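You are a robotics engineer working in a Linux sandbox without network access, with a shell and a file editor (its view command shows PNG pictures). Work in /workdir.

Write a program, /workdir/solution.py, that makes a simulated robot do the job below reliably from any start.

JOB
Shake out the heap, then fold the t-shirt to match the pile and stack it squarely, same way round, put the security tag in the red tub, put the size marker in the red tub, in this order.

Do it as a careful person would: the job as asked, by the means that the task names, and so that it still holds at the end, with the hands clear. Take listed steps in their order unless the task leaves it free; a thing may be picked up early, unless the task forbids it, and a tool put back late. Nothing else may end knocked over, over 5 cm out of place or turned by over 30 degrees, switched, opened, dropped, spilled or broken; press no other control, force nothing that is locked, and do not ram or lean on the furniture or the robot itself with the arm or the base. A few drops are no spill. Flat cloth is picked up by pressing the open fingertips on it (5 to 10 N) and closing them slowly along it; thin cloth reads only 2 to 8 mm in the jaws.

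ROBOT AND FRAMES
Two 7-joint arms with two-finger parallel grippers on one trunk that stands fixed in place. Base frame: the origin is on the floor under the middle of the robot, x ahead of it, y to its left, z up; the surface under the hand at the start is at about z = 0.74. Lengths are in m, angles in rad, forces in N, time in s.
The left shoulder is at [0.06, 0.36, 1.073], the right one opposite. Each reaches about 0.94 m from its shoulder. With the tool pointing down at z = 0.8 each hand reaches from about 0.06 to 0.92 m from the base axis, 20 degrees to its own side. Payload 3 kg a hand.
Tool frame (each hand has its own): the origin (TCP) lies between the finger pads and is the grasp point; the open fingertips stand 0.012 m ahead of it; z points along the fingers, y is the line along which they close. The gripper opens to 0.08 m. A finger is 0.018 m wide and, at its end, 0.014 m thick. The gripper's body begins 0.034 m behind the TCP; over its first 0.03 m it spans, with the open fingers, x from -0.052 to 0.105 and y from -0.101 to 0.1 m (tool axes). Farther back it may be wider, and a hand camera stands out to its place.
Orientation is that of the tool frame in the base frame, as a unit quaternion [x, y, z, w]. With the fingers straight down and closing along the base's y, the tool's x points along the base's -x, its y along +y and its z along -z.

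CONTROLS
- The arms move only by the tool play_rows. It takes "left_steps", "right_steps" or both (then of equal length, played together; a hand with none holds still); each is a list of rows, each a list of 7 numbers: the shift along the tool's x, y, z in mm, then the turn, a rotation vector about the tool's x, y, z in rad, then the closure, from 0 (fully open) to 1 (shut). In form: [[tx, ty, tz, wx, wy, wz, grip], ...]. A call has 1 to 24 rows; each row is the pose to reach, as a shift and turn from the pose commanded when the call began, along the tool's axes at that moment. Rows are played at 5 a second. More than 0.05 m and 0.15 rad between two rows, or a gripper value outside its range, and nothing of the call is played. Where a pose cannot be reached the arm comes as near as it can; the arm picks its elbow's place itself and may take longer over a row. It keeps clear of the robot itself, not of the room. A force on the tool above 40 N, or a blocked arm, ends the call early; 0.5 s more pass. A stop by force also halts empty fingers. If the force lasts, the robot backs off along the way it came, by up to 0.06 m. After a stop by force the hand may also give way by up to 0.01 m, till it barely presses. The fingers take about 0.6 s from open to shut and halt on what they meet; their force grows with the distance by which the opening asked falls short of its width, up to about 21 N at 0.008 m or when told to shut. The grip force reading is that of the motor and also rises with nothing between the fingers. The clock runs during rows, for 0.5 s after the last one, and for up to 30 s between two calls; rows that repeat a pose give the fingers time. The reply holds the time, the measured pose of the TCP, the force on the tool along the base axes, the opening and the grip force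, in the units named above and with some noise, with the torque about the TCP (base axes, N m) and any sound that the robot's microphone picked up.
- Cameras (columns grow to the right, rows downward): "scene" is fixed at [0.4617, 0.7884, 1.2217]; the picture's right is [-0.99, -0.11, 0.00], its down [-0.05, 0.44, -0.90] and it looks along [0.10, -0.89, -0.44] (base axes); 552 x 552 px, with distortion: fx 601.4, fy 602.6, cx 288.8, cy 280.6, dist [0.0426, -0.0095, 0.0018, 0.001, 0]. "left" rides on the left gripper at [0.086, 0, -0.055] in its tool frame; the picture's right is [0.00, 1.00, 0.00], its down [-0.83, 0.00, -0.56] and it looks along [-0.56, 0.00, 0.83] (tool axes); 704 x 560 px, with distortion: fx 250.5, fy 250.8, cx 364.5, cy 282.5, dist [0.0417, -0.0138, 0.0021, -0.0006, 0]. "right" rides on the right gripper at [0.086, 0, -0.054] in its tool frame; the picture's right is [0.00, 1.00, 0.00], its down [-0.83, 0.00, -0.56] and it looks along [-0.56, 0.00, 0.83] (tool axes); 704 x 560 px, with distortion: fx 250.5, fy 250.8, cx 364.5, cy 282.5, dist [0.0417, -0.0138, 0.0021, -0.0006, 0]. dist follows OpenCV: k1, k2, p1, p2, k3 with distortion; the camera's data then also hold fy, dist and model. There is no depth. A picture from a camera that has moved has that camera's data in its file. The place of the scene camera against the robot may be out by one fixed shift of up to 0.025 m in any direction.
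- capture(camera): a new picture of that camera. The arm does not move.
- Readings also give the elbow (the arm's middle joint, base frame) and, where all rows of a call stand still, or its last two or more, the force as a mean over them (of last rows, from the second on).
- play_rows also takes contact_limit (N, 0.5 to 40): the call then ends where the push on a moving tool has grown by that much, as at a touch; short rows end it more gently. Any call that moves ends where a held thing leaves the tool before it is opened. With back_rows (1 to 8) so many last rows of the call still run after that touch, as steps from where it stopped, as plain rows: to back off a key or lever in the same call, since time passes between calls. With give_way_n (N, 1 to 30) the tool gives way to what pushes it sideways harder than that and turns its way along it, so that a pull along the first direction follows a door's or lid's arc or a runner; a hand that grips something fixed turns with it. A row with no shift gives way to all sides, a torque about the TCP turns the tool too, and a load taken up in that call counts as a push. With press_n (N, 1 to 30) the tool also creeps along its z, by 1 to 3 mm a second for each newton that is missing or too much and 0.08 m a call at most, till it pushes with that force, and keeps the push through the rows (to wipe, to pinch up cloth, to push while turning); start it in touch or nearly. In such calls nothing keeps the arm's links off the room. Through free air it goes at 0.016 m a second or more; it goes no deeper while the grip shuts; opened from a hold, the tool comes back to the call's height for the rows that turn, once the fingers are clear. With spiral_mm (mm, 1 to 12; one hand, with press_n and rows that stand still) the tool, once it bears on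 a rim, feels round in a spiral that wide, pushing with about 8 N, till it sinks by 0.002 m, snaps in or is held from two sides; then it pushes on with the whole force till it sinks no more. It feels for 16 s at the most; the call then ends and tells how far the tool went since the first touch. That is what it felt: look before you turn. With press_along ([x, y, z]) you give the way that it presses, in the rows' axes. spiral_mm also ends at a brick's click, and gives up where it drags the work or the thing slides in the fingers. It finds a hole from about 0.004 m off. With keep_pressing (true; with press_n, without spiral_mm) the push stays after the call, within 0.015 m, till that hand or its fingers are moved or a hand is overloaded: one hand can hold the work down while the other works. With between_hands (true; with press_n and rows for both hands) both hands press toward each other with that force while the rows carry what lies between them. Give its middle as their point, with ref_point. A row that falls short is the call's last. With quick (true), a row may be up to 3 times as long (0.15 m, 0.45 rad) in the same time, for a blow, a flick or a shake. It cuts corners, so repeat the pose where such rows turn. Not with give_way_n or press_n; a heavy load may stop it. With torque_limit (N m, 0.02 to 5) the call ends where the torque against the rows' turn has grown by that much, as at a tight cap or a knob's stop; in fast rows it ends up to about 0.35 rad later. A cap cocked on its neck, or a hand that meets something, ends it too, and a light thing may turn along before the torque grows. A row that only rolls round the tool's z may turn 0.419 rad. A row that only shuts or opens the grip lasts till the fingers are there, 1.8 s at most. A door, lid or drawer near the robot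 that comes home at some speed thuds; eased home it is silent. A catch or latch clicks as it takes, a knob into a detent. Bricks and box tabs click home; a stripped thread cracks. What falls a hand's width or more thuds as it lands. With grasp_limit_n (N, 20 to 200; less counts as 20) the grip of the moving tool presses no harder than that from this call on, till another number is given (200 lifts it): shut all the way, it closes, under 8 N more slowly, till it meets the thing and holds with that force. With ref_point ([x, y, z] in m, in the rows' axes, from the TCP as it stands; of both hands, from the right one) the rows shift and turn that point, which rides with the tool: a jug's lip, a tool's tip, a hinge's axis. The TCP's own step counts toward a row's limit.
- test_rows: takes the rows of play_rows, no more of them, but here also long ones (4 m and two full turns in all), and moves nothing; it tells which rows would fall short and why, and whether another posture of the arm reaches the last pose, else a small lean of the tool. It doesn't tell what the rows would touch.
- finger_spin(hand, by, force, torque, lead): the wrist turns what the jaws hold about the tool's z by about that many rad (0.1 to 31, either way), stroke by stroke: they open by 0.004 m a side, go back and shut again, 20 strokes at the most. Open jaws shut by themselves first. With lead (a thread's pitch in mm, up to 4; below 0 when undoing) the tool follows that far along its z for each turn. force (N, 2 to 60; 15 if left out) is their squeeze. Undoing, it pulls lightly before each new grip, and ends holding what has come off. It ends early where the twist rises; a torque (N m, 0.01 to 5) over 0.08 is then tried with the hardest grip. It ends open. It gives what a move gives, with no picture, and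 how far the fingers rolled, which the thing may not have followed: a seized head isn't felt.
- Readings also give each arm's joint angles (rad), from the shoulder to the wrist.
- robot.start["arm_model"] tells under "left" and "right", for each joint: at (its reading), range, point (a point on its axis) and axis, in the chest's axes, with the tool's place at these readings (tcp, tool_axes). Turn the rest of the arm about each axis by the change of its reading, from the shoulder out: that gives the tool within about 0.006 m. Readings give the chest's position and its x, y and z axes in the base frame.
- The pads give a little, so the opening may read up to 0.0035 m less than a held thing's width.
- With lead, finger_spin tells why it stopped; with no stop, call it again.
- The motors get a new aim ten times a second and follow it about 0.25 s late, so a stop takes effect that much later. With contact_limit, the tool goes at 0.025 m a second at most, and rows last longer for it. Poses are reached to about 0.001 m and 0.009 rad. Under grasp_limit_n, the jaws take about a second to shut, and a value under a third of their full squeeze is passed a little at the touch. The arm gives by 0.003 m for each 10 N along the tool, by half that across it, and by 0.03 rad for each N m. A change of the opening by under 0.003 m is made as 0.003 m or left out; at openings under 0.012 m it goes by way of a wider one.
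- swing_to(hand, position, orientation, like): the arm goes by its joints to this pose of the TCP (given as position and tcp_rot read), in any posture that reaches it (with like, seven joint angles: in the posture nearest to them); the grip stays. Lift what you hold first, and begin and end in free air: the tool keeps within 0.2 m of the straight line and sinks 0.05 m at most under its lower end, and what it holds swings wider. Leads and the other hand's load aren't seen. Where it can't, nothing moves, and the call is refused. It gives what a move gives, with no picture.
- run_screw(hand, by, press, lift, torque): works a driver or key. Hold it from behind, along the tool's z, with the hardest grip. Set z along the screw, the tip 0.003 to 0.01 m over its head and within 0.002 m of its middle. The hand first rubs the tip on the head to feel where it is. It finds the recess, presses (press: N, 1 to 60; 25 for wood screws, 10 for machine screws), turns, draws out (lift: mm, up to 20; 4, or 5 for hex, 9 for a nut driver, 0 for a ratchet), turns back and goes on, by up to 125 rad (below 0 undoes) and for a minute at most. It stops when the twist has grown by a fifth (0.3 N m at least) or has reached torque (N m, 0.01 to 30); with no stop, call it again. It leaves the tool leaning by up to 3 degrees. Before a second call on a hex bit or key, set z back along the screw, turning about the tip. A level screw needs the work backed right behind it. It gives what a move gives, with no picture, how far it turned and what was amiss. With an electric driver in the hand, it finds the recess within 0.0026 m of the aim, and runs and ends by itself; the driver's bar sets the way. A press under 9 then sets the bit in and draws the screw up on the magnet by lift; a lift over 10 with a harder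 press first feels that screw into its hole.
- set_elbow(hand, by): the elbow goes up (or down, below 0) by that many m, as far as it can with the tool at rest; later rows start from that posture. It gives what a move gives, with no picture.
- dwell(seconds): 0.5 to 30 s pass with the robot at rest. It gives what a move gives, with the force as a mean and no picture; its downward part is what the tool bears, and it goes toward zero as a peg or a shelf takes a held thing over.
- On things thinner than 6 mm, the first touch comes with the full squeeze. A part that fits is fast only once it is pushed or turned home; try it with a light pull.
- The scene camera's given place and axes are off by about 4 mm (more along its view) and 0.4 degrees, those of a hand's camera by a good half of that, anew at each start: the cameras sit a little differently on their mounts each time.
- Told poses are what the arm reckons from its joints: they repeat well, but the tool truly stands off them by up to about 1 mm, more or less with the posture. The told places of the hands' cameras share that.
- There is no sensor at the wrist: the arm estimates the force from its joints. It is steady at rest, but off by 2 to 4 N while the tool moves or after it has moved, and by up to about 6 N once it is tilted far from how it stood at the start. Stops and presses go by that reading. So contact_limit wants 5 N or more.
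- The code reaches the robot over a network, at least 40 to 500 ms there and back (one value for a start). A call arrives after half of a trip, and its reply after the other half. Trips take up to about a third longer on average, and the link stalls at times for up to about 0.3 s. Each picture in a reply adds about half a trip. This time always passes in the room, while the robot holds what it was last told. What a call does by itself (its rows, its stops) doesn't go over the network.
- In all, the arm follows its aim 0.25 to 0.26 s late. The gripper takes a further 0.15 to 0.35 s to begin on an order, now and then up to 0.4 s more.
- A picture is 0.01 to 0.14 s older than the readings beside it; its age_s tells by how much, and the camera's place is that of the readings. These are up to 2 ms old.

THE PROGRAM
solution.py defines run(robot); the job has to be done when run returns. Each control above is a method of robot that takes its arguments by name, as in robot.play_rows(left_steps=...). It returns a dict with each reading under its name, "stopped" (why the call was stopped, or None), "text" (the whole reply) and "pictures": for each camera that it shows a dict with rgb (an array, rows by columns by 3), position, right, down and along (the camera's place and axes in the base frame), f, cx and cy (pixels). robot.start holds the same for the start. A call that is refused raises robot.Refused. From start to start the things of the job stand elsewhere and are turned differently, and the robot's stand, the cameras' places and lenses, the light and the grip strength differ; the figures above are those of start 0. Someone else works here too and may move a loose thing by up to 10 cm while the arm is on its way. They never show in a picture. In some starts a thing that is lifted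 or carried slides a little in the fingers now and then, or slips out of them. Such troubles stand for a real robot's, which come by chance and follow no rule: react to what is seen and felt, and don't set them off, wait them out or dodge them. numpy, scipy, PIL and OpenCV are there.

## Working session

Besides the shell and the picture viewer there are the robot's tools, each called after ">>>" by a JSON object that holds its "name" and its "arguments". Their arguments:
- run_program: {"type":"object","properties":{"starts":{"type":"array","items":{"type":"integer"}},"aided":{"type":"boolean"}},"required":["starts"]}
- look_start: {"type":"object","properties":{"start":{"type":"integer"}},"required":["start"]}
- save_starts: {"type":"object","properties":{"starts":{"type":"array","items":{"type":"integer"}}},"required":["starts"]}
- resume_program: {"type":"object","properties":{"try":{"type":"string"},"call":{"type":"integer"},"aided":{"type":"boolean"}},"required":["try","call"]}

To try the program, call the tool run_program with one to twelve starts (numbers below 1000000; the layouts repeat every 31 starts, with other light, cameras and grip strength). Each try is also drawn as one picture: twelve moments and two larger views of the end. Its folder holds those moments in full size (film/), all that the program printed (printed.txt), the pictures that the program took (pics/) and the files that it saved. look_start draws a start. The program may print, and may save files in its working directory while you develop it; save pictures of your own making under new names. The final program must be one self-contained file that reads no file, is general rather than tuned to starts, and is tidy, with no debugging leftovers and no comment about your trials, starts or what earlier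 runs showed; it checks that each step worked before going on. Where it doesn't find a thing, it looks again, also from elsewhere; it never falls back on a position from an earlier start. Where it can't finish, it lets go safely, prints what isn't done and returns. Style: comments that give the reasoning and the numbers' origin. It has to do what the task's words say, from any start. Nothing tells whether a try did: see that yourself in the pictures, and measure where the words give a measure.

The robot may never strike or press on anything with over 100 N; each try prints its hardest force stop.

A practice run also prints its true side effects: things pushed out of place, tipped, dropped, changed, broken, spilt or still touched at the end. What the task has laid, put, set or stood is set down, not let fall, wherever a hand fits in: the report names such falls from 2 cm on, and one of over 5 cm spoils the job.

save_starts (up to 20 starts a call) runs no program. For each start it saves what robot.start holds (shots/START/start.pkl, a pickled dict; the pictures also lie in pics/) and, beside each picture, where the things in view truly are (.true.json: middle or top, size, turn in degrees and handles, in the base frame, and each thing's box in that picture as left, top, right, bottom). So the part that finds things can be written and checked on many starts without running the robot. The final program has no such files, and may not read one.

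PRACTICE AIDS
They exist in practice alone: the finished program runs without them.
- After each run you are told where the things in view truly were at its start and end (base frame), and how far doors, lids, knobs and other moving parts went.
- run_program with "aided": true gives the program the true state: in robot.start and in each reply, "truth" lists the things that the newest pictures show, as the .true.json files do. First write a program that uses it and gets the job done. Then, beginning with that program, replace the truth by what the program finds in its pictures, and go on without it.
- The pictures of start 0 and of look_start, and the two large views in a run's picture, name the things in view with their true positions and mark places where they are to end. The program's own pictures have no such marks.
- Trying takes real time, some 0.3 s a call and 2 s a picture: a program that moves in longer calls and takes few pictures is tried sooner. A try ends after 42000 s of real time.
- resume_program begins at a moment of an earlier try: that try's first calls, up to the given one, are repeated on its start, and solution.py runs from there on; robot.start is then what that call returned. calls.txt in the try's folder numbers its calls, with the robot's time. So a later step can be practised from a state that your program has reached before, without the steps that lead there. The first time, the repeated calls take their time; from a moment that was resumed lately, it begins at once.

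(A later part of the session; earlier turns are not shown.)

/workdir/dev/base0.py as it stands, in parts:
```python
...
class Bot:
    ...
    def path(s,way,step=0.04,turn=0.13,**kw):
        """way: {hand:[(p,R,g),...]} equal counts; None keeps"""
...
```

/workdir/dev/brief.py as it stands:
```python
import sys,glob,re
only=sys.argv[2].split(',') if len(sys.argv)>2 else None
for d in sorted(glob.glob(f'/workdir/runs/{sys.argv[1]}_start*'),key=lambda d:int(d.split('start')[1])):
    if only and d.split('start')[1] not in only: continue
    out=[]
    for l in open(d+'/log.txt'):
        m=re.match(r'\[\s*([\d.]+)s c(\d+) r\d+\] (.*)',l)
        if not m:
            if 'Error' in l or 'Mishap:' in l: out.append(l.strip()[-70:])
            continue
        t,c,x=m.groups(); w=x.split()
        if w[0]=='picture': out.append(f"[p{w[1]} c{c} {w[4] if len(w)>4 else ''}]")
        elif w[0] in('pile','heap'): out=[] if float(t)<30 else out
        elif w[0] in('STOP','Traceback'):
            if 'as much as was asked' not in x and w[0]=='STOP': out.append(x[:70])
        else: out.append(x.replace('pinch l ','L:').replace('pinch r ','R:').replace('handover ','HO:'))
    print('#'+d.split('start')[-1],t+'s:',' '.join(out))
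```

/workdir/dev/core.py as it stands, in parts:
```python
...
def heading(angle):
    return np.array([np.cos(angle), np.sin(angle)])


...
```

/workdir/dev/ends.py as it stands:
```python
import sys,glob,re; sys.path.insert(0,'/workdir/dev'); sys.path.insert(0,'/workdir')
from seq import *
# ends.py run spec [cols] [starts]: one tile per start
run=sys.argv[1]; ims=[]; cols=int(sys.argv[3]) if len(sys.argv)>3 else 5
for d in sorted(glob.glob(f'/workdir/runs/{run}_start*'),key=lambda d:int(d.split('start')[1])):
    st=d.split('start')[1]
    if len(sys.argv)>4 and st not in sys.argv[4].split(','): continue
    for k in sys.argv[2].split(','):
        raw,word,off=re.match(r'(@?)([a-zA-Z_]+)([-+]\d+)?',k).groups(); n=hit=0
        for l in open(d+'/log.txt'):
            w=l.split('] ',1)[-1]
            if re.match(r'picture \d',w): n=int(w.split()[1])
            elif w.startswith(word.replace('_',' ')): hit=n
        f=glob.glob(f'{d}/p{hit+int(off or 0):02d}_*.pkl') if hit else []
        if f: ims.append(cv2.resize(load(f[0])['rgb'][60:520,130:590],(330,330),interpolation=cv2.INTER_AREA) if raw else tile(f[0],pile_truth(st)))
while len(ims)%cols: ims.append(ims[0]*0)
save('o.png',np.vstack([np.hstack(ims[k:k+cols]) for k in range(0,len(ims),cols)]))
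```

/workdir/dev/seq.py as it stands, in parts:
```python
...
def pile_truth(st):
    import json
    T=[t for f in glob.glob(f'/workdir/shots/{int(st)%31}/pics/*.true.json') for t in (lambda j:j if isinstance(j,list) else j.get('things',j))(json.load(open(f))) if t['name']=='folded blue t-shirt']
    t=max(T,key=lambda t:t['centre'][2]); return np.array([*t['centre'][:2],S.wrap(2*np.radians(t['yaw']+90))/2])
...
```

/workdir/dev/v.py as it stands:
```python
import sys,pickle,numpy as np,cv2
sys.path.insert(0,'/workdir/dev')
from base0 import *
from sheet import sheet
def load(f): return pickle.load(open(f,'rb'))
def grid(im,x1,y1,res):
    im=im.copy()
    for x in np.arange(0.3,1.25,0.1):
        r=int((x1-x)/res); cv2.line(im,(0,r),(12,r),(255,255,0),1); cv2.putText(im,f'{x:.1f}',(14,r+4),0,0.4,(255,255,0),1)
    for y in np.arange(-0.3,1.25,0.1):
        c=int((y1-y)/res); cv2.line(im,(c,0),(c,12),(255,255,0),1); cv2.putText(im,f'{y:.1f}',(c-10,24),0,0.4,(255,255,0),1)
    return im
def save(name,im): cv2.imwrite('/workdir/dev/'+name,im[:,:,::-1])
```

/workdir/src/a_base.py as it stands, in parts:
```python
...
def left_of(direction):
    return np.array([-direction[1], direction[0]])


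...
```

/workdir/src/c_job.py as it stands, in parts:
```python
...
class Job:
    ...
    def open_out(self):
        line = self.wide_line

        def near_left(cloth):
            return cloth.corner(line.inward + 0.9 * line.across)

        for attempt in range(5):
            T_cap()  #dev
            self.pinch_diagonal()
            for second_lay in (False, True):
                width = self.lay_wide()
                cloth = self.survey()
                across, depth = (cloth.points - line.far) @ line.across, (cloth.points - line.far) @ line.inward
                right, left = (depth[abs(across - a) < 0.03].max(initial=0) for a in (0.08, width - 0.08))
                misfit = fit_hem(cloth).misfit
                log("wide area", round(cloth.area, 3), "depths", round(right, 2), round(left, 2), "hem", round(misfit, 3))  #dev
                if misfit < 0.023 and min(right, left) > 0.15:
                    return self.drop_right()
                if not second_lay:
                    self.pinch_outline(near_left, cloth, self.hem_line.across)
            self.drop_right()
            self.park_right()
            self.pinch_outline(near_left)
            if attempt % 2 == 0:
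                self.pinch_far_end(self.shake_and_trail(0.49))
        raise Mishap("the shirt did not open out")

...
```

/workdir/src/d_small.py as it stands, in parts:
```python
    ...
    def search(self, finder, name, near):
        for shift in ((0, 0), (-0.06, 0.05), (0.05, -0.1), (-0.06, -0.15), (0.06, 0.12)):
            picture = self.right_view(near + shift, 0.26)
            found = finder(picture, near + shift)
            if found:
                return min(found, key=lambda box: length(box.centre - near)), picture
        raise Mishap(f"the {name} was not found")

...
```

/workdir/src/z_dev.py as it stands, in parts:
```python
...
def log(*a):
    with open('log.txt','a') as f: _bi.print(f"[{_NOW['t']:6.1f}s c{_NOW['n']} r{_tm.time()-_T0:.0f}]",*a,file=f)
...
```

```bash
cd /workdir && python3 dev/brief.py 042 | sed -E 's/\[p([0-9]+) c[0-9]+ ?([0-9.]*)\]/p\1/g; s/ neck \[[^]]*\] seen \[[^]]*\] nominal \[[^]]*\]//g; s/(hang|laid|end) \{[^}]*\}//g; s/pick security.*//; s/wide area/W/g; s/depths //g'
```

```text
#94 314.4s: p4 L:s2:1/n:5 g2.7 HO:g5.8 p5 L:h0:1 g2.7 taut 0.35 0.414  p6 W 0.097 0.22 0.27 hem 0.059 L:s3:1 g2.4 taut 0.35 0.415  p7 W 0.104 0.27 0.27 hem 0.0 p8 hem -0.0 [0.44  0.374] [0.55  0.656] R:h1:1 g3.7 L:h0:1 g4.1 p9 seams 0.015 h0-right p10 fit 0.002 [0.417 0.533] -0.42 size 0.224 area 0.071 stroke [0.57 0.49] [0.05 0.01] 0.35 p11 fit 0.003 [0.459 0.493] -0.1 size 0.23 area 0.077 L:s2:4/h1:7 g3.1 p12 profile 1 0.153 0.081 [85, 89, 90, 87] L:s3:3 g4.4 p13 profile -1 0.099 0.081 [87, 89, 90, 92] p14 p15 packet 0.019 skew -0.12 size 0.215 0.175 off [0.09 0.05] edge 0.421 stroke [0.57 0.49] [-0.09 -0.04] 0.12 p16 packet 0.034 skew 0.02 size 0.199 0.177 off [-0.007 -0.001] edge 0.421 p17 p18 packet gaps 0.0078 0.0048 again right 0.0058 p19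  p20  p21 p22 stack 0.007 0.211 0.183 0.9 seam 0.081 [-0.005 -0.009] p23  MISHAP forced checked p24 L:s2:2/s3:2/h1:4 g8.8 p25 L:s3:11 g5.4 HO:g7.1 p26 MISHAP the place to pinch is too near the other hand
#96 458.1s: p5 L:s2:1/n:6 g4.0 HO:g6.9 p6 L:s3:1/h0:4 g2.9 taut 0.34 0.414  p7 W 0.098 0.26 0.25 hem -0.0 p8 hem -0.0 [0.444 0.364] [0.57  0.642] R:h1:0 g3.4 L:h0:1 g2.7 MISHAP forced both p9 L:h0:1 g2.5 p10 L:s2:1 g2.7 HO:g5.5 p11 L:h0:1 g2.9 taut 0.34 0.415  p12 W 0.085 0.21 0.24 hem 0.046 L:s3:1 g2.5 taut 0.35 0.414  p13 W 0.093 0.26 0.25 hem 0.0 p14 hem -0.0 [0.44  0.358] [0.572 0.644] R:h1:1 g2.5 L:h0:1 g4.2 p15 seams 0.013 h0-right p16 fit 0.003 [0.426 0.566] -0.5 size 0.229 area 0.073 stroke [0.58 0.51] [0.05 0.02] 0.35 p17 fit 0.002 [0.464 0.535] -0.18 size 0.23 area 0.079 stroke [0.63 0.53] [0.   0.03] 0.18 p18 fit 0.001 [0.47  0.536] 0.0 size 0.23 area 0.08 L:s2:2 g2.1 p19 profile 1 0.164 0.081 [85, 85, 85, 81] L:s3:4/h0:7 g2.7 p20 profile -1 0.097 0.084 [108, 112, 112, 113] p21 p22 packet 0.021 skew -0.02 size 0.222 0.197 off [0.093 0.095] edge 0.419 stroke [0.57 0.55] [-0.09 -0.09] 0.02 p23 packet 0.033 skew 0.02 size 0.207 0.199 off [-0.005 -0.001] edge 0.42 p24 p25 packet gaps 0.008 0.0084 p26  p27  p28 p29 stack 0.054 0.259 0.226 0.83 seam 0.094 [ 0.034 -0.004] p30  flaw the shirt does not lie squarely on the pile p31 p32 p33 
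#103 436.0s: p5 L:s3:0 g2.3 HO:g5.1 p6 L:h1:4 g3.9 taut 0.33 0.413  p7 W 0.088 0.18 0.2 hem 0.045 L:s2:1 g2.7 taut 0.35 0.417  p8 W 0.102 0.25 0.24 hem -0.0 p9 hem -0.0 [0.444 0.36 ] [0.582 0.636] R:h0:1 g3.1 L:h1:2 g3.1 p10 seams 0.068 h0-left p11 L:s2:3 g3.1 HO:g6.6 p12 L:h0:1 g3.9 taut 0.3 0.415  p13 W 0.076 0.19 0.01 hem 0.083 L:s3:1 g2.3 taut 0.29 0.408 stop p14 W 0.104 0.27 0.25 hem 0.0 p15 hem 0.0 [0.414 0.342] [0.566 0.618] R:h1:0 g0.0 p16 hem -0.0 [0.412 0.35 ] [0.566 0.62 ] R:h1:0 g2.7 L:h0:2 g3.1 p17 seams 0.009 h0-right p18 fit 0.003 [0.428 0.546] -0.46 size 0.231 area 0.074 stroke [0.58 0.49] [0.04 0.01] 0.35 p19 fit 0.003 [0.459 0.504] -0.12 size 0.234 area 0.076 L:s2:4 g3.5 p20 profile 1 0.113 0.081 [80, 82, 82, 83] L:s3:2/h0:7 g3.9 p21 profile -1 0.113 0.086 [93, 94, 93, 90] p22 p23 packet 0.016 skew -0.12 size 0.222 0.175 off [0.086 0.054] edge 0.419 stroke [0.56 0.5 ] [-0.08 -0.04] 0.12 p24 packet 0.02 skew 0.02 size 0.203 0.177 off [-0.007  0.003] edge 0.419 p25 p26 packet gaps 0.0086 0.0086 p27  p28  p29 p30 stack 0.025 0.233 0.205 0.9 seam 0.081 [-0.012 -0.027] p31  flaw None p32 p33 p34 
#104 620.2s: p4 L:s2:1/n:6 g2.8 HO:g5.3 MISHAP forced right p5 L:s2:1 g3.5 p6 L:s3:1 g2.8 HO:g6.3 p7 L:h1:1 g4.9 taut 0.31 0.416  p8 W 0.081 0.17 0.2 hem 0.052 L:s2:1 g3.8 taut 0.34 0.416  p9 W 0.09 0.23 0.22 hem -0.0 p10 hem -0.0 [0.466 0.342] [0.588 0.626] R:h0:1 g4.2 L:h1:2 g3.2 p11 seams 0.089 h0-left p12 L:s2:2 g3.2 HO:g7.7 p13 L:h0:1 g2.8 taut 0.3 0.419  p14 W 0.056 0.14 0.02 hem 0.066 L:s3:2/h1:7 g3.2 taut 0.29 0.38 stop p15 W 0.062 0.2 0.25 hem 0.189 p16 L:h0:2 g2.8 p17 L:s2:1 g2.4 HO:g4.9 p18 L:h0:1 g2.4 taut 0.35 0.415  p19 W 0.079 0.17 0.22 hem 0.05 L:s3:1/h1:7 g3.5 taut 0.34 0.412  p20 W 0.096 0.25 0.26 hem 0.0 p21 hem 0.0 [0.46  0.368] [0.566 0.652] R:h1:2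 g3.8 L:h0:1 g3.8 p22 seams 0.015 h0-right p23 fit 0.002 [0.432 0.55 ] -0.46 size 0.225 area 0.072 stroke [0.58 0.5 ] [0.04 0.01] 0.35 p24 fit 0.003 [0.464 0.513] -0.16 size 0.229 area 0.077 L:s2:2 g2.8 p25 profile 1 0.16 0.081 [88, 91, 93, 91] L:s3:4 g3.2 p26 profile -1 0.104 0.079 [84, 85, 87, 87] p27 p28 packet 0.011 skew -0.16 size 0.213 0.179 off [0.092 0.058] edge 0.422 stroke [0.57 0.49] [-0.09 -0.04] 0.16 p29 packet 0.046 skew -0.02 size 0.19 0.184 off [-0.003  0.003] edge 0.422 p30 p31 packet gaps 0.0066 0.0088 p32  p33  p34 p35 stack 0.014 0.215 0.187 0.89 seam 0.088 [0.008 0.006] p36  flaw None p37 p38 if _NOW['t']>HARD: raise RuntimeError('hard cap') RuntimeError: hard cap
#106 295.3s: p5 L:s2:1 g2.7 HO:g6.9 p6 L:s3:1/h0:5 g2.4 taut 0.35 0.419  p7 W 0.103 0.26 0.25 hem 0.001 p8 hem 0.001 [0.444 0.368] [0.568 0.64 ] R:h1:1 g3.6 L:h0:1 g3.6 p9 seams 0.013 h0-right p10 fit 0.001 [0.428 0.531] -0.4 size 0.23 area 0.076 stroke [0.58 0.49] [0.04 0.01] 0.35 p11 fit 0.002 [0.459 0.493] -0.1 size 0.235 area 0.079 L:s2:3 g2.9 p12 profile 1 0.157 0.081 [93, 91, 92, 92] L:s3:4 g3.4 p13 profile -1 0.107 0.079 [87, 88, 88, 88] p14 p15 packet 0.012 skew -0.12 size 0.219 0.174 off [0.085 0.05 ] edge 0.422 stroke [0.57 0.49] [-0.08 -0.04] 0.12 p16 packet 0.032 skew 0.02 size 0.2 0.175 off [-0.004 -0.001] edge 0.422 p17 p18 packet gaps 0.0084 0.0078 p19  p20  p21 p22 stack 0.011 0.216 0.183 0.91 seam 0.086 [0.003 0.   ] p23  flaw None p24 p25 p26 
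#107 513.7s: p5 L:s2:1 g2.3 HO:g6.3 p6 L:h0:1 g3.4 taut 0.35 0.417  p7 W 0.087 0.19 0.23 hem 0.046 L:s3:0 g2.5 taut 0.34 0.418  p8 W 0.102 0.24 0.24 hem 0.001 p9 hem 0.001 [0.46  0.358] [0.584 0.638] R:h1:0 g3.4 L:h0:1 g3.2 p10 seams 0.015 h0-right p11 fit 0.002 [0.426 0.543] -0.44 size 0.231 area 0.077 stroke [0.58 0.49] [0.04 0.01] 0.35 p12 fit 0.003 [0.455 0.502] -0.14 size 0.236 area 0.081 L:s2:2 g3.6 p13 profile 1 0.155 0.081 [90, 91, 93, 91] L:s3:2 g4.2 p14 profile -1 0.123 0.078 [71, 74, 74, 72] p15 p16 packet 0.013 skew -0.12 size 0.224 0.179 off [0.08  0.034] edge 0.42 stroke [0.56 0.48] [-0.08 -0.02] 0.12 p17 packet 0.019 skew -0.02 size 0.205 0.181 off [-0.004  0.003] edge 0.42 p18 p19 packet gaps 0.0101 0.0082 MISHAP forced packet p20 L:s2:1 g3.8 p21 L:h0:1/s3:3 g0.0 p22 L:h0:1/s3:4 g4.4 HO:g6.1 p23 L:s2:1/n:5 g2.9 taut 0.28 0.413  p24 W 0.09 0.26 0.09 hem 0.059 L:n:4 g3.4 taut 0.25 0.355 stop p25 W 0.061 0.09 0.19 hem 0.122 p26 L:s2:1/s3:6 g3.2 p27 L:h0:0 g2.5 HO:g4.6 p28 L:s2:0 g1.9 taut 0.34 0.414  p29 W 0.098 0.24 0.2 hem 0.056 L:n:4 g2.7 taut 0.34 0.414  p30 W 0.064 0.13 0.11 hem 0.151 p31 L:s2:1 g2.7 if _NOW['t']>CAP: raise RuntimeError('cap') RuntimeError: cap
#110 425.3s: p5 L:s3:1 g2.9 HO:g5.0 p6 L:h1:7 g2.9 taut 0.32 0.399 stop p7 W 0.067 0.12 0.14 hem 0.022 L:s2:1 g2.9 taut 0.35 0.419  p8 W 0.093 0.24 0.23 hem -0.0 p9 hem -0.0 [0.46  0.356] [0.588 0.634] R:h0:1 g3.2 L:h1:1 g3.2 p10 seams 0.081 h0-left p11 L:s2:3 g3.2 HO:g7.6 p12 L:s3:1/h0:1 g2.9 taut 0.28 0.405 stop p13 W 0.1 0.28 0.27 hem 0.005 p14 hem 0.006 [0.418 0.338] [0.538 0.624] stroke [0.55 0.59] [0.02 0.06] 0.0 p15 hem 0.001 [0.406 0.41 ] [0.564 0.678] stroke [0.48 0.4 ] [ 0.03 -0.02] 0.0 p16 hem 0.001 [0.434 0.388] [0.556 0.67 ] R:h1:1 g3.2 L:h0:1 g3.2 p17 seams 0.009 h0-right p18 fit 0.004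 [0.424 0.546] -0.46 size 0.233 area 0.074 stroke [0.58 0.49] [0.05 0.04] 0.35 p19 fit 0.005 [0.463 0.538] -0.14 size 0.236 area 0.077 stroke [0.62 0.54] [0.   0.03] 0.14 p20 fit 0.002 [0.47  0.548] 0.0 size 0.234 area 0.077 L:s2:5/h1:7 g4.0 p21 profile 1 0.113 0.081 [68, 72, 74, 74] L:s3:4/h0:7 g3.6 p22 profile -1 0.102 0.092 [105, 109, 111, 110] p23 p24 packet 0.011 skew -0.02 size 0.226 0.181 off [0.092 0.111] edge 0.42 stroke [0.57 0.56] [-0.09 -0.11] 0.02 p25 packet 0.023 skew 0.02 size 0.206 0.181 off [-0.006 -0.002] edge 0.42 p26 p27 packet gaps 0.0086 0.0086 p28  p29  p30 p31 stack 0.013 0.222 0.197 0.87 seam 0.084 [-0.004 -0.016] p32  flaw None p33 p34 p35 p36 p37 
#112 496.8s: p4 L:n:5 g4.0 HO:g4.2 p5 L:h0:1/s3:7 g2.9 taut 0.32 0.415 stop p6 W 0.084 0.2 0.22 hem 0.048 L:s3:0 g2.5 taut 0.31 0.402 stop p7 W 0.087 0.23 0.25 hem 0.02 p8 hem 0.021 [0.494 0.3  ] [0.544 0.59 ] R:h1:1 g7.8 L:h0:1 g2.5 p9 seams 0.009 h0-right p10 fit 0.022 [0.382 0.473] -0.26 size 0.193 area 0.058 MISHAP the shirt is not folded in half p11 L:s3:1/h0:6 g3.0 p12 L:h1:1 g3.0 HO:g5.1 p13 L:s3:1 g2.7 taut 0.35 0.415  p14 W 0.084 0.21 0.14 hem 0.052 L:n:4 g2.5 taut 0.31 0.412  p15 W 0.054 0.1 0.09 hem 0.071 p16 L:n:5 g4.4 p17 L:h1:2 g3.4 HO:g7.6 p18 L:n:4 g3.8 taut 0.32 0.414  p19 W 0.074 0.15 0.06 hem 0.096 L:s3:1 g2.7 taut 0.33 0.39 stop p20 W 0.059 0.16 0.12 hem 0.059 p21 L:s3:4 g3.4 HO:g4.6 p22 L:h1:1 g3.2 taut 0.35 0.415  p23 W 0.076 0.12 0.16 hem 0.075 L:h0:1 g2.9 taut 0.29 0.372 stop p24 W 0.109 0.28 0.22 hem 0.159 p25 L:h1:0 g2.9 p26 L:s3:1 g2.3 if _NOW['t']>CAP: raise RuntimeError('cap') RuntimeError: cap
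#115 459.4s: p5 L:s3:0 g2.6 HO:g4.6 p6 L:h1:1 g3.6 taut 0.34 0.414  p7 W 0.085 0.2 0.24 hem 0.06 L:s2:1 g2.6 taut 0.34 0.416  p8 W 0.085 0.24 0.21 hem 0.001 p9 hem -0.0 [0.462 0.36 ] [0.606 0.624] R:h0:1 g3.3 L:h1:0 g3.3 p10 seams 0.079 h0-left p11 L:s2:3 g3.3 HO:g7.9 p12 L:h0:1/s3:3 g2.3 taut 0.29 0.417  p13 W 0.061 0.16 0.03 hem 0.07 L:s3:1 g2.6 taut 0.29 0.402 stop p14 W 0.096 0.27 0.26 hem -0.0 p15 hem -0.0 [0.414 0.354] [0.562 0.632] R:h1:1 g2.6 L:h0:1 g3.3 p16 seams 0.014 h0-right p17 fit 0.003 [0.428 0.554] -0.46 size 0.232 area 0.073 stroke [0.58 0.5 ] [0.04 0.02] 0.35 p18 fit 0.004 [0.459 0.526] -0.14 size 0.235 area 0.077 stroke [0.62 0.52] [0.   0.03] 0.14 p19 fit 0.004 [0.47  0.536] 0.0 size 0.238 area 0.077 L:s2:5/h1:7 g3.3 p20 profile 1 0.121 0.081 [80, 82, 82, 82] L:s3:4/h0:7 g3.3 p21 profile -1 0.095 0.087 [99, 101, 101, 102] p22 p23 packet 0.012 skew 0.02 size 0.226 0.179 off [0.089 0.087] edge 0.421 stroke [0.57 0.54] [-0.09 -0.09] -0.02 p24 packet 0.017 skew -0.02 size 0.206 0.179 off [-0.004  0.007] edge 0.422 p25 p26 packet gaps 0.0079 0.0079 p27  p28  p29 p30 stack 0.016 0.224 0.201 0.89 seam 0.082 [ 0.009 -0.012] p31  flaw None p32 p33 p34 
#116 302.9s: p5 L:s2:0/n:5 g2.4 HO:g4.8 p6 L:h0:1 g2.4 taut 0.35 0.416  p7 W 0.086 0.18 0.2 hem 0.057 L:s3:1 g2.8 taut 0.32 0.415  p8 W 0.095 0.25 0.23 hem 0.001 p9 hem 0.001 [0.502 0.338] [0.658 0.6  ] R:h1:1 g3.2 L:h0:1 g3.2 p10 seams 0.014 h0-right p11 fit 0.012 [0.446 0.521] -0.56 size 0.227 area 0.061 stroke [0.59 0.45] [0.09 0.01] 0.35 p12 fit 0.005 [0.525 0.484] -0.22 size 0.238 area 0.079 L:s2:4/h1:7 g4.0 p13 profile 1 0.15 0.081 [88, 90, 89, 89] L:s3:3 g4.4 p14 profile -1 0.098 0.081 [100, 103, 104, 104] p15 p16 packet 0.014 skew -0.24 size 0.226 0.186 off [0.096 0.048] edge 0.474 stroke [0.63 0.48] [-0.09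 -0.02] 0.24 p17 packet 0.017 skew 0.02 size 0.205 0.187 off [-0.004 -0.001] edge 0.472 p18 p19 packet gaps 0.0084 0.0056 p20  p21  p22 p23 stack 0.027 0.239 0.202 0.87 seam 0.091 [ 0.016 -0.013] p24  flaw None p25 p26 p27 p28 p29 
#118 621.3s: p4 L:s2:1/n:6 g2.5 HO:g7.6 p5 L:s3:1/h0:5 g2.5 taut 0.34 0.414  p6 W 0.101 0.26 0.25 hem 0.0 p7 hem 0.0 [0.438 0.362] [0.57  0.642] R:h1:0 g2.8 L:h0:1 g3.0 p8 seams 0.012 h0-right p9 fit 0.003 [0.42  0.558] -0.46 size 0.23 area 0.073 stroke [0.57 0.5 ] [0.05 0.01] 0.35 p10 fit 0.003 [0.459 0.518] -0.14 size 0.232 area 0.079 L:s2:1 g3.7 p11 profile 1 0.16 0.081 [93, 92, 92, 92] L:s3:4/h0:7 g4.1 p12 profile -1 0.109 0.079 [98, 102, 104, 105] p13 p14 packet 0.013 skew -0.16 size 0.217 0.194 off [0.091 0.07 ] edge 0.415 stroke [0.56 0.51] [-0.09 -0.05] 0.16 p15 packet 0.035 skew -0.02 size 0.193 0.195 off [-0.004  0.003] edge 0.418 p16 p17 packet gaps 0.0085 0.0037 again right 0.0046 p18  p19  p20 p21 stack 0.028 0.237 0.209 0.84 seam 0.057 [ 0.019 -0.034] p22  flaw the shirt does not lie squarely on the pile p23 L:s2:1/s3:3/h0:5 g3.9 p24 L:s2:1 g4.1 HO:g4.8 p25 L:s3:0 g3.9 taut 0.28 0.397 stop p26 W 0.034 0.08 0.04 hem 0.05 L:s3:1 g3.5 taut 0.33 0.415  p27 W 0.031 0.07 0.01 hem 0.031 p28 L:s3:1 g2.5 p29 L:s2:1/h1:6 g2.8 HO:g5.5 p30 L:s3:1/h0:1 g2.1 taut 0.35 0.414  p31 W 0.109 0.28 0.27 hem 0.001 p32 hem 0.001 [0.434 0.392] [0.56 0.67] R:h1:0 g2.5 L:h0:1 g3.0 p33 seams 0.01 h0-right p34 fit 0.003 [0.418 0.547] -0.44 size 0.234 area 0.074 stroke [0.57 0.5 ] [0.05 0.01] 0.35 p35 fit 0.004 [0.455 0.514] -0.14 size 0.239 area 0.081 L:s2:2 g3.2 p36 profile 1 0.156 0.081 [83, 85, 84, 82] L:s3:4/h0:7 g4.4 p37 profile -1 0.103 0.084 [93, 96, 97, 98] p38 p39 packet 0.014 skew -0.16 size 0.227 0.175 off [0.081 0.071] edge 0.415 stroke [0.55 0.51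] [-0.08 -0.05] 0.16 p40 packet 0.017 skew 0.02 size 0.205 0.177 off [-0.005 -0.005] edge 0.417 p41 p42 packet gaps 0.0085 0.0078 p43  p44  p45 p46 stack 0.018 0.241 0.197 0.89 seam 0.083 [0.004 0.003] p47  flaw None p48 p49 p50 
#122 575.1s: p5 L:s3:1 g3.9 HO:g4.4 p6 L:h1:1 g2.9 taut 0.35 0.415  p7 W 0.09 0.21 0.24 hem 0.054 L:s2:0 g2.6 taut 0.35 0.418  p8 W 0.091 0.25 0.23 hem -0.0 p9 hem -0.0 [0.448 0.368] [0.586 0.64 ] R:h0:1 g3.1 L:h1:1 g2.6 p10 seams 0.089 h0-left p11 L:s2:2 g3.4 HO:g4.7 p12 L:h0:1/s3:3 g2.6 taut 0.3 0.416  p13 W 0.053 0.1 0.11 hem 0.005 L:s3:0 g3.4 taut 0.3 0.403 stop p14 W 0.097 0.28 0.27 hem -0.0 p15 hem -0.0 [0.412 0.35 ] [0.538 0.628] R:h1:0 g2.3 L:h0:2 g2.9 p16 seams 0.016 h0-right p17 fit 0.01 [0.431 0.569] -0.52 size 0.226 area 0.072 stroke [0.58 0.51] [0.05 0.02] 0.35 p18 fit 0.01 [0.465 0.538] -0.2 size 0.226 area 0.073 L:s2:2/h1:7 g3.9 p19 profile 1 0.124 0.081 [75, 75, 74, 68] L:s3:2/h0:6 g4.2 p20 profile -1 0.106 0.091 [96, 99, 99, 100] p21 p22 packet 0.012 skew -0.26 size 0.213 0.183 off [0.105 0.096] edge 0.416 stroke [0.58 0.52] [-0.1  -0.07] 0.26 p23 packet 0.023 skew 0.04 size 0.196 0.182 off [-0.005 -0.003] edge 0.419 p24 p25 packet gaps 0.0088 0.0083 p26  p27  p28 p29 stack 0.035 0.243 0.214 0.86 seam 0.081 [ 0.017 -0.001] p30  flaw the shirt does not lie squarely on the pile p31 L:s3:2/s2:4/h0:6 g3.6 p32 L:h0:1 g2.6 HO:g5.2 p33 L:n:1/s2:2 g3.1 taut 0.34 0.418  p34 W 0.067 0.2 0.12 hem 0.115 L:s2:1 g2.6 taut 0.35 0.415  p35 W 0.048 0.14 0.11 hem 0.113 p36 L:n:1 g3.6 p37 L:h0:1/h1:6 g2.9 if _NOW['t']>CAP: raise RuntimeError('cap') RuntimeError: cap
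```

```bash
cd /workdir; cat dev/seq.py; cat dev/q1.py; python3 dev/ends.py 042 stack-1 5
```

```text
import sys,glob,re; sys.path.insert(0,'/workdir/dev'); sys.path.insert(0,'/workdir')
from v import load,save
import numpy as np,cv2,solution as S
# seq.py run:start[:first] ... : every picture as a 330 px tile (top views for the left camera, shirt-centred crops for the scene)
COL=[(255,0,0),(255,128,0),(0,255,0),(0,255,255),(255,255,0)]
def tile(f,pile):
    p=load(f); t=[t for t in (p.get('truth') or []) if t['name']=='blue t-shirt']; N=330
    if 'scene' in f or 'right' in f:
        c=np.array([*pile[:2],0.88 if t and t[0]['top_z']>0.9 else 0.78]); uv=S.project(p,c); h=int(p['f']*(0.21 if c[2]>0.8 else 0.17)/np.linalg.norm(c-p['position']))
        im=cv2.resize(cv2.getRectSubPix(p['rgb'],(2*h,2*h),tuple(map(float,uv))),(N,N),interpolation=cv2.INTER_CUBIC)
    else:
        onpile=abs(p['position'][1]-pile[1])<0.1
        c,half,z=(pile[:2],0.165,0.797) if onpile else ((0.63,0.5),0.265,0.745)
        v=S.TopView(p,np.array(c),(half,half),z,2*half/N); im=v.rgb.astype(np.uint8).copy()[:N,:N].copy()
        px=lambda q:tuple(int(k) for k in ((np.array(q[:2])-v.xy[0,0])/v.cell)[::-1])
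        if onpile:
            a=S.heading(pile[2]); b=S.left_of(a)
            cv2.polylines(im,[np.array([px(pile[:2]+i*0.1145*a+j*0.0945*b) for i,j in((-1,-1),(-1,1),(1,1),(1,-1))])],True,(255,255,255),1)
            if t: cv2.polylines(im,[np.array([px(q) for q in t[0]['corners']])],True,(255,0,0),1)
        if t:
            for k,q in enumerate(t[0]['own_corners']+[t[0]['neck']]): cv2.circle(im,px(q),3,COL[k],-1)
        im=im[::-1,::-1].copy()
    cv2.putText(im,f.split('/')[-2].replace('_start',':')+' '+f.split('/')[-1][:3],(3,14),0,0.45,(0,0,0),1); return im
def pile_truth(st):
    import json
    T=[t for f in glob.glob(f'/workdir/shots/{int(st)%31}/pics/*.true.json') for t in (lambda j:j if isinstance(j,list) else j.get('things',j))(json.load(open(f))) if t['name']=='folded blue t-shirt']
    t=max(T,key=lambda t:t['centre'][2]); return np.array([*t['centre'][:2],S.wrap(2*np.radians(t['yaw']+90))/2])
if __name__=='__main__':
    cols=int(sys.argv[1]); ims=[]
    for s in sys.argv[2:]:
        run,sts,*first=s.split(':')
        for st in sts.split(','):
            al=sorted(glob.glob(f'/workdir/runs/{run}_start{st}/p*_*.pkl'))
            if first: al=eval('np.array(al)['+(first[0].replace('~',':') if '~' in first[0] else '['+first[0]+']')+']')
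            ims+=[tile(f,pile_truth(st)) for f in al]
            while len(ims)%cols and len(al)>1: ims.append(np.zeros_like(ims[0]))
    while len(ims)%cols: ims.append(np.zeros_like(ims[0]))
    save('o.png',np.vstack([np.hstack(ims[k:k+cols]) for k in range(0,len(ims),cols)]))
import sys,glob,re; sys.path.insert(0,'/workdir/dev'); sys.path.insert(0,'/workdir')
from seq import *
# q1.py run starts spec,spec : spec = [r]word+-offset  (picture taken just before the last log line starting with word)
run=sys.argv[1]; rows=[]; N=int(sys.argv[4]) if len(sys.argv)>4 else 330
for st in sys.argv[2].split(','):
    d=f'/workdir/runs/{run}_start{st}'; P=pile_truth(st); ims=[]
    for k in sys.argv[3].split(','):
        raw,word,off=re.match(r'(@?)([a-zA-Z_]+)([-+]\d+)?',k).groups(); n=hit=0
        for l in open(d+'/log.txt'):
            w=l.split('] ',1)[-1]
            if w.startswith('picture'): n=int(w.split()[1])
            elif w.startswith(word.replace('_',' ')): hit=n
        f=glob.glob(f'{d}/p{hit+int(off or 0):02d}_*.pkl') if hit else []
        im=np.zeros((330,330,3),np.uint8) if not f else load(f[0])['rgb'][60:520,130:590] if raw else tile(f[0],P)
        ims.append(cv2.resize(im,(N,N),interpolation=cv2.INTER_AREA))
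    rows.append(np.vstack(ims))
save('o.png',np.hstack(rows))
```

View /workdir/dev/o.png

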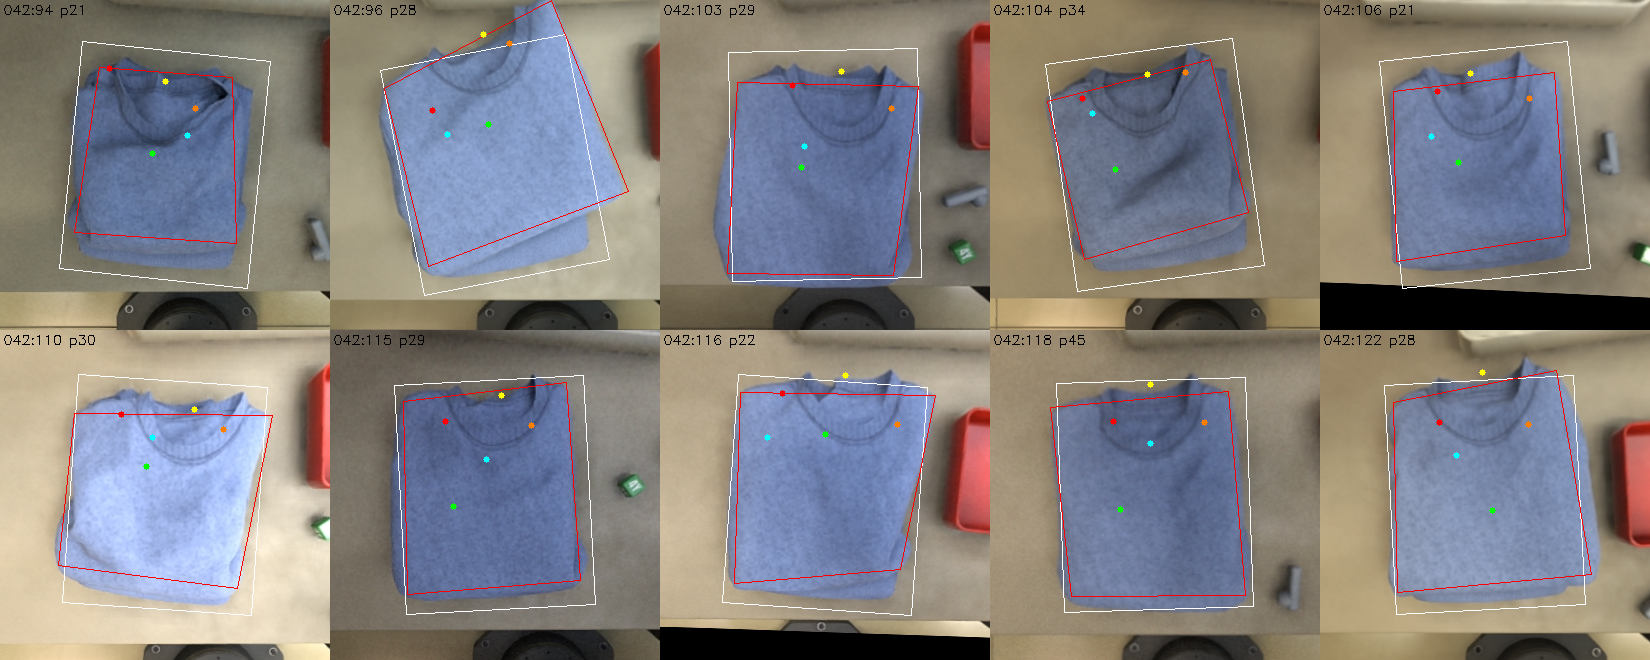

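```bash
cd /workdir && python3 dev/q1.py 042 94,96,104,106,116,122 @packet_gaps,hang,laid,end 290
```

```text
(no output)
```

View /workdir/dev/o.png

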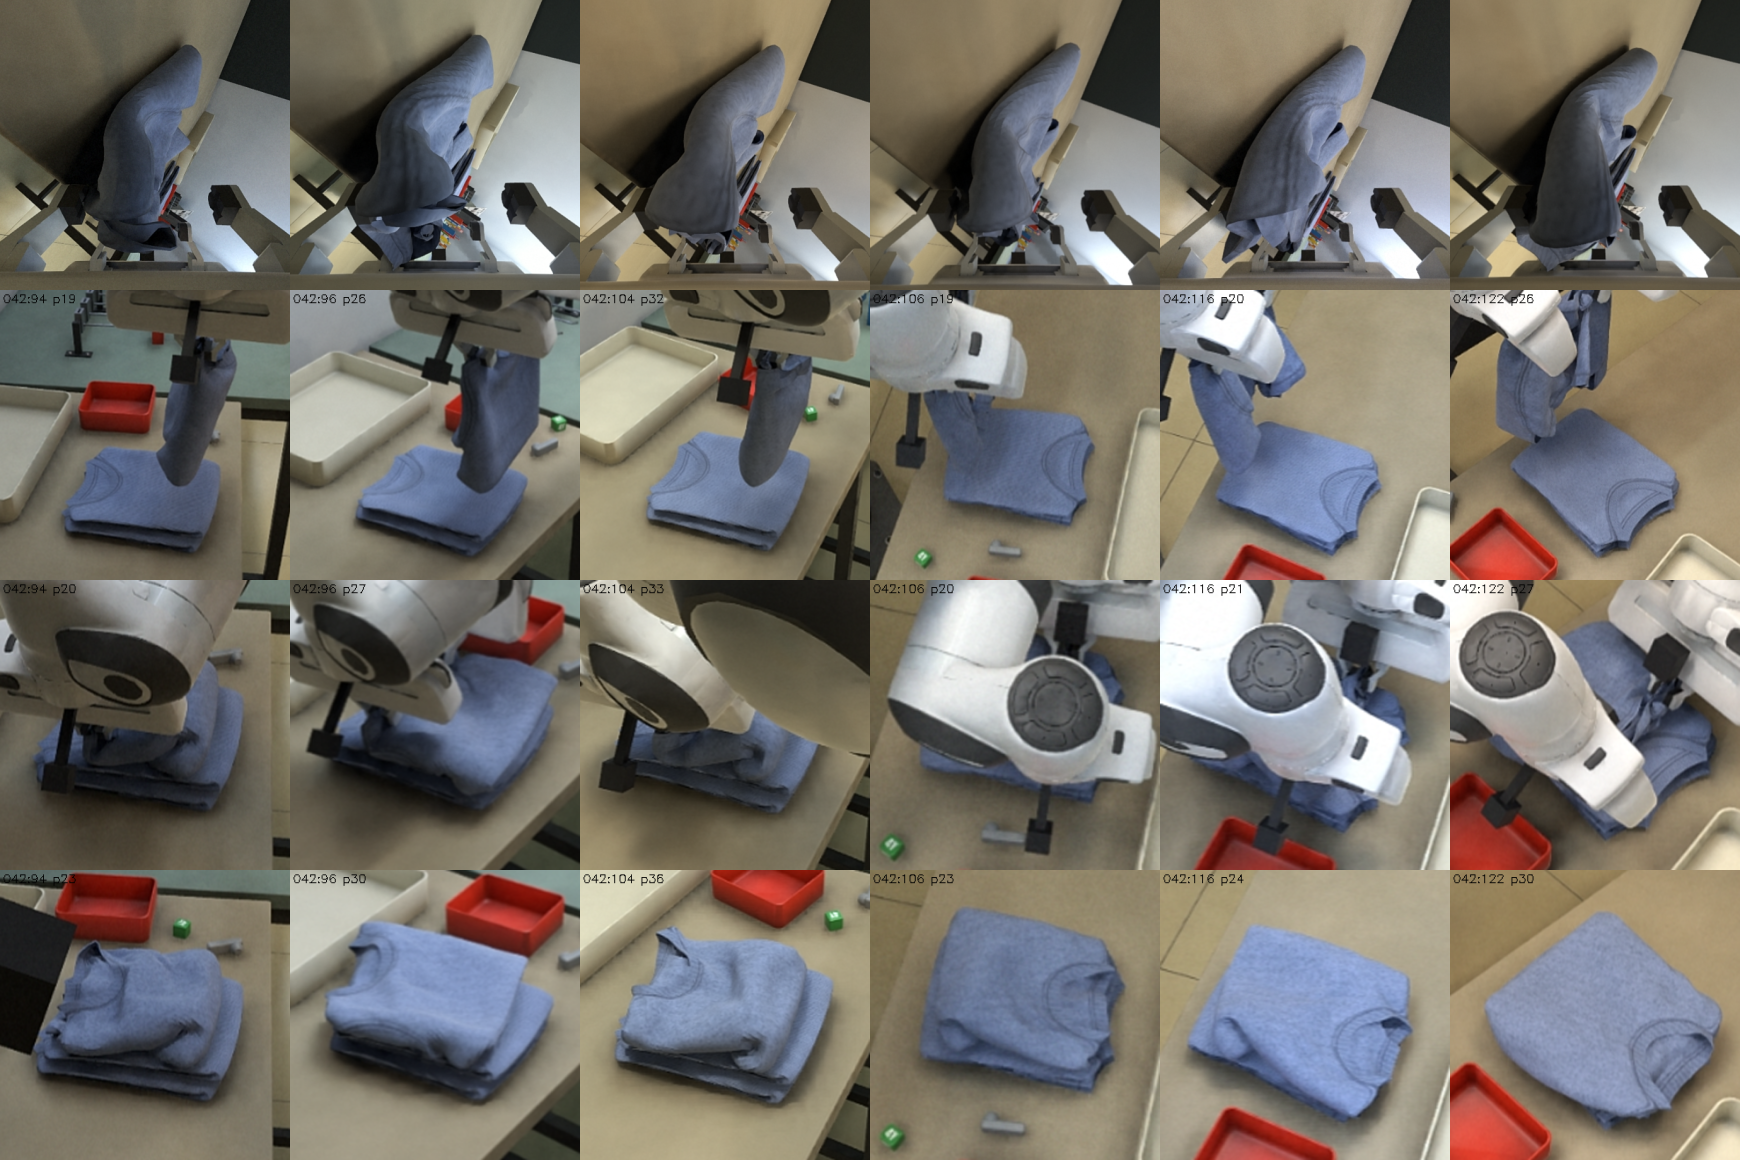

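```bash
cd /workdir && cat > dev/land.py <<'E'
import sys,glob,re; sys.path.insert(0,'/workdir/dev'); sys.path.insert(0,'/workdir')
from seq import *
for run in sys.argv[1].split(','):
  for d in sorted(glob.glob(f'/workdir/runs/{run}_start*'),key=lambda d:int(d.split('start')[1])):
    st=d.split('start')[1]; P=pile_truth(st); a=S.heading(P[2]); b=S.left_of(a); out=''
    for l in open(d+'/log.txt'):
        w=l.split('] ',1)[-1].split()
        if not w: continue
        if w[0]=='picture' and w[1].isdigit(): n=int(w[1])
        elif w[0]=='fit': size=w[-3]
        elif w[:2]==['packet','gaps']:
            T=[[t for t in load(glob.glob(f'{d}/p{k:02d}_*.pkl')[0])['truth'] if t['name']=='blue t-shirt'][0] for k in (n-2,n)]
            far=[np.sort(np.array(t['corners'])[:,0])[2:].mean()-edge for t in T]
            out=f'{run}:{st} size {size} far {far[0]*1000:.0f},{far[1]*1000:.0f} g {float(w[2])*1000:.0f},{float(w[3])*1000:.0f}'
        elif w[0]=='packet': edge=float(w[-1])
        elif w[0] in('hang','laid','end'):
            p=load(glob.glob(f'{d}/p{n:02d}_*.pkl')[0]); t=[t for t in p['truth'] if t['name']=='blue t-shirt']
            if not t: continue
            t=t[0]; loc=lambda q:np.array([(np.array(q[:2])-P[:2])@a,(np.array(q[:2])-P[:2])@b,q[2]-0.782])*1000
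            hand=loc((np.array(p['state']['left_position'])+p['state']['right_position'])/2); C=np.array([loc(q) for q in t['corners']]); c=loc(t['centre'])
            near=C[np.argsort(C[:,0])[:2]]; near=near[np.argsort(-near[:,1])]
            if w[0]=='hang': out+=f' | hang hand {hand[0]:.0f} c {c[0]:.0f},{c[1]:.0f} low {hand[2]-C[:,2].min():.0f}'
            elif w[0]=='laid': out+=f' | laid hand {hand[0]:.0f} c {c[0]:.0f} near {near[0,0]:.0f},{near[1,0]:.0f}'
            else:
                N=loc(t['neck']); print(out+f" | end c {c[0]:.0f},{c[1]:.0f} near {near[0,0]:.0f},{near[1,0]:.0f} neck {N[0]:.0f},{N[1]:.0f} len {N[0]-near[:,0].mean():.0f} sides {C[:,1].max():.0f},{C[:,1].min():.0f} top {t['top_z']*1000-782:.0f}")
E
python3 dev/land.py 041,042
```

```text
Traceback (most recent call last):
  File "/workdir/dev/land.py", line 20, in <module>
    hand=loc((np.array(p['state']['left_position'])+p['state']['right_position'])/2); C=np.array([loc(q) for q in t['corners']]); c=loc(t['centre'])
                       ~~~~~~~~~~^^^^^^^^^^^^^^^^^
KeyError: 'left_position'
```

```bash
cd /workdir && python3 - <<'E'
s=open('dev/land.py').read()
s=s.replace("hand=loc((np.array(p['state']['left_position'])+p['state']['right_position'])/2);","call=int(re.search(r' c(\\d+) ',l).group(1)); ml=[m for m in open(d+'/moves.txt') if m.startswith(f'{call-1} ')][0]; hand=loc(np.mean([eval(x) for x in re.findall(r' n\\d+ (\\[[^]]*\\])',ml)],0));")
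open('dev/land.py','w').write(s)
E
python3 dev/land.py 041,042
```

```text
041:67 size 0.235 far 162,178 g 10,7 | hang hand -97 c -96,4 low 169 | laid hand 30 c -23 near -119,-113 | end c -17,7 near -119,-116 neck 94,31 len 211 sides 96,-89 top 40
041:68 size 0.232 far 171,177 g 10,8 | hang hand -101 c -102,3 low 170 | laid hand 37 c -19 near -105,-116 | end c -9,9 near -97,-116 neck 98,11 len 205 sides 94,-87 top 40
041:71 size 0.224 far 155,181 g 8,7 | hang hand -92 c -89,-2 low 171 | laid hand 32 c -24 near -100,-98 | end c -18,3 near -103,-100 neck 84,-6 len 185 sides 87,-93 top 52
041:74 size 0.219 far 156,168 g 10,7 | hang hand -93 c -89,-1 low 168 | laid hand 28 c -20 near -85,-101 | end c -10,3 near -78,-103 neck 92,16 len 182 sides 84,-86 top 48
041:80 size 0.224 far 155,171 g 8,8 | hang hand -92 c -91,6 low 164 | laid hand 29 c -23 near -104,-96 | end c -16,11 near -103,-98 neck 87,5 len 188 sides 103,-87 top 48
041:85 size 0.216 far 146,177 g 3,9 | hang hand -86 c -83,9 low 179 | laid hand 31 c -24 near -103,-83 | end c -19,19 near -98,-76 neck 57,-13 len 144 sides 156,-92 top 51
041:89 size 0.22 far 152,160 g 9,8 | hang hand -92 c -86,-2 low 173 | laid hand 23 c -21 near -105,-76 | end c -10,7 near -97,-77 neck 89,9 len 176 sides 100,-82 top 46
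041:90 size 0.234 far 166,168 g 9,8 | hang hand -99 c -100,5 low 175 | laid hand 38 c -15 near -98,-108 | end c -12,6 near -102,-109 neck 92,21 len 198 sides 95,-85 top 47
041:92 size 0.228 far 155,166 g 9,8 | hang hand -96 c -95,6 low 174 | laid hand 27 c -20 near -99,-101 | end c -7,7 near -92,-102 neck 99,-7 len 196 sides 102,-100 top 45
042:94 size 0.23 far 150,170 g 8,5 | hang hand -85 c -78,-1 low 179 | laid hand 38 c -8 near -76,-69 | end c -5,2 near -77,-71 neck 83,8 len 157 sides 82,-80 top 55
042:96 size 0.23 far 165,172 g 8,8 | hang hand -91 c -91,-5 low 175 | laid hand 40 c -13 near -106,-96 | end c 23,-13 near -88,-52 neck 130,-14 len 200 sides 93,-126 top 38
042:103 size 0.234 far 161,174 g 9,9 | hang hand -94 c -96,4 low 173 | laid hand 36 c -21 near -113,-108 | end c -16,6 near -106,-111 neck 93,-19 len 201 sides 99,-95 top 45
042:104 size 0.229 far 151,168 g 7,9 | hang hand -86 c -84,4 low 178 | laid hand 40 c -7 near -77,-68 | end c 0,9 near -84,-61 neck 90,-6 len 163 sides 97,-86 top 57
042:106 size 0.235 far 159,183 g 8,8 | hang hand -89 c -85,2 low 192 | laid hand 41 c -15 near -86,-77 | end c -12,6 near -87,-79 neck 92,4 len 175 sides 98,-79 top 53
042:110 size 0.234 far 166,183 g 9,9 | hang hand -93 c -86,3 low 178 | laid hand 41 c -9 near -78,-94 | end c -5,2 near -78,-89 neck 87,-24 len 170 sides 101,-102 top 52
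042:115 size 0.238 far 163,173 g 8,8 | hang hand -93 c -91,2 low 184 | laid hand 44 c -10 near -101,-88 | end c -2,5 near -95,-90 neck 98,-12 len 191 sides 92,-81 top 42
042:116 size 0.238 far 167,178 g 8,6 | hang hand -93 c -89,-1 low 191 | laid hand 45 c -2 near -99,-67 | end c 8,-0 near -95,-70 neck 120,-13 len 202 sides 91,-104 top 49
042:118 size 0.232 far 164,179 g 8,4 | hang hand -92 c -92,-4 low 191 | laid hand 35 c -25 near -117,-89 | end c -22,3 near -113,-93 neck 75,-20 len 178 sides 102,-114 top 50
042:118 size 0.239 far 167,172 g 8,8 | hang hand -98 c -97,-1 low 175 | laid hand 39 c -13 near -98,-103 | end c -6,3 near -99,-104 neck 110,0 len 212 sides 101,-87 top 40
042:122 size 0.226 far 160,170 g 9,8 | hang hand -89 c -87,-2 low 175 | laid hand 33 c -19 near -91,-115 | end c 5,-7 near -93,-85 neck 122,-4 len 211 sides 92,-102 top 37
```

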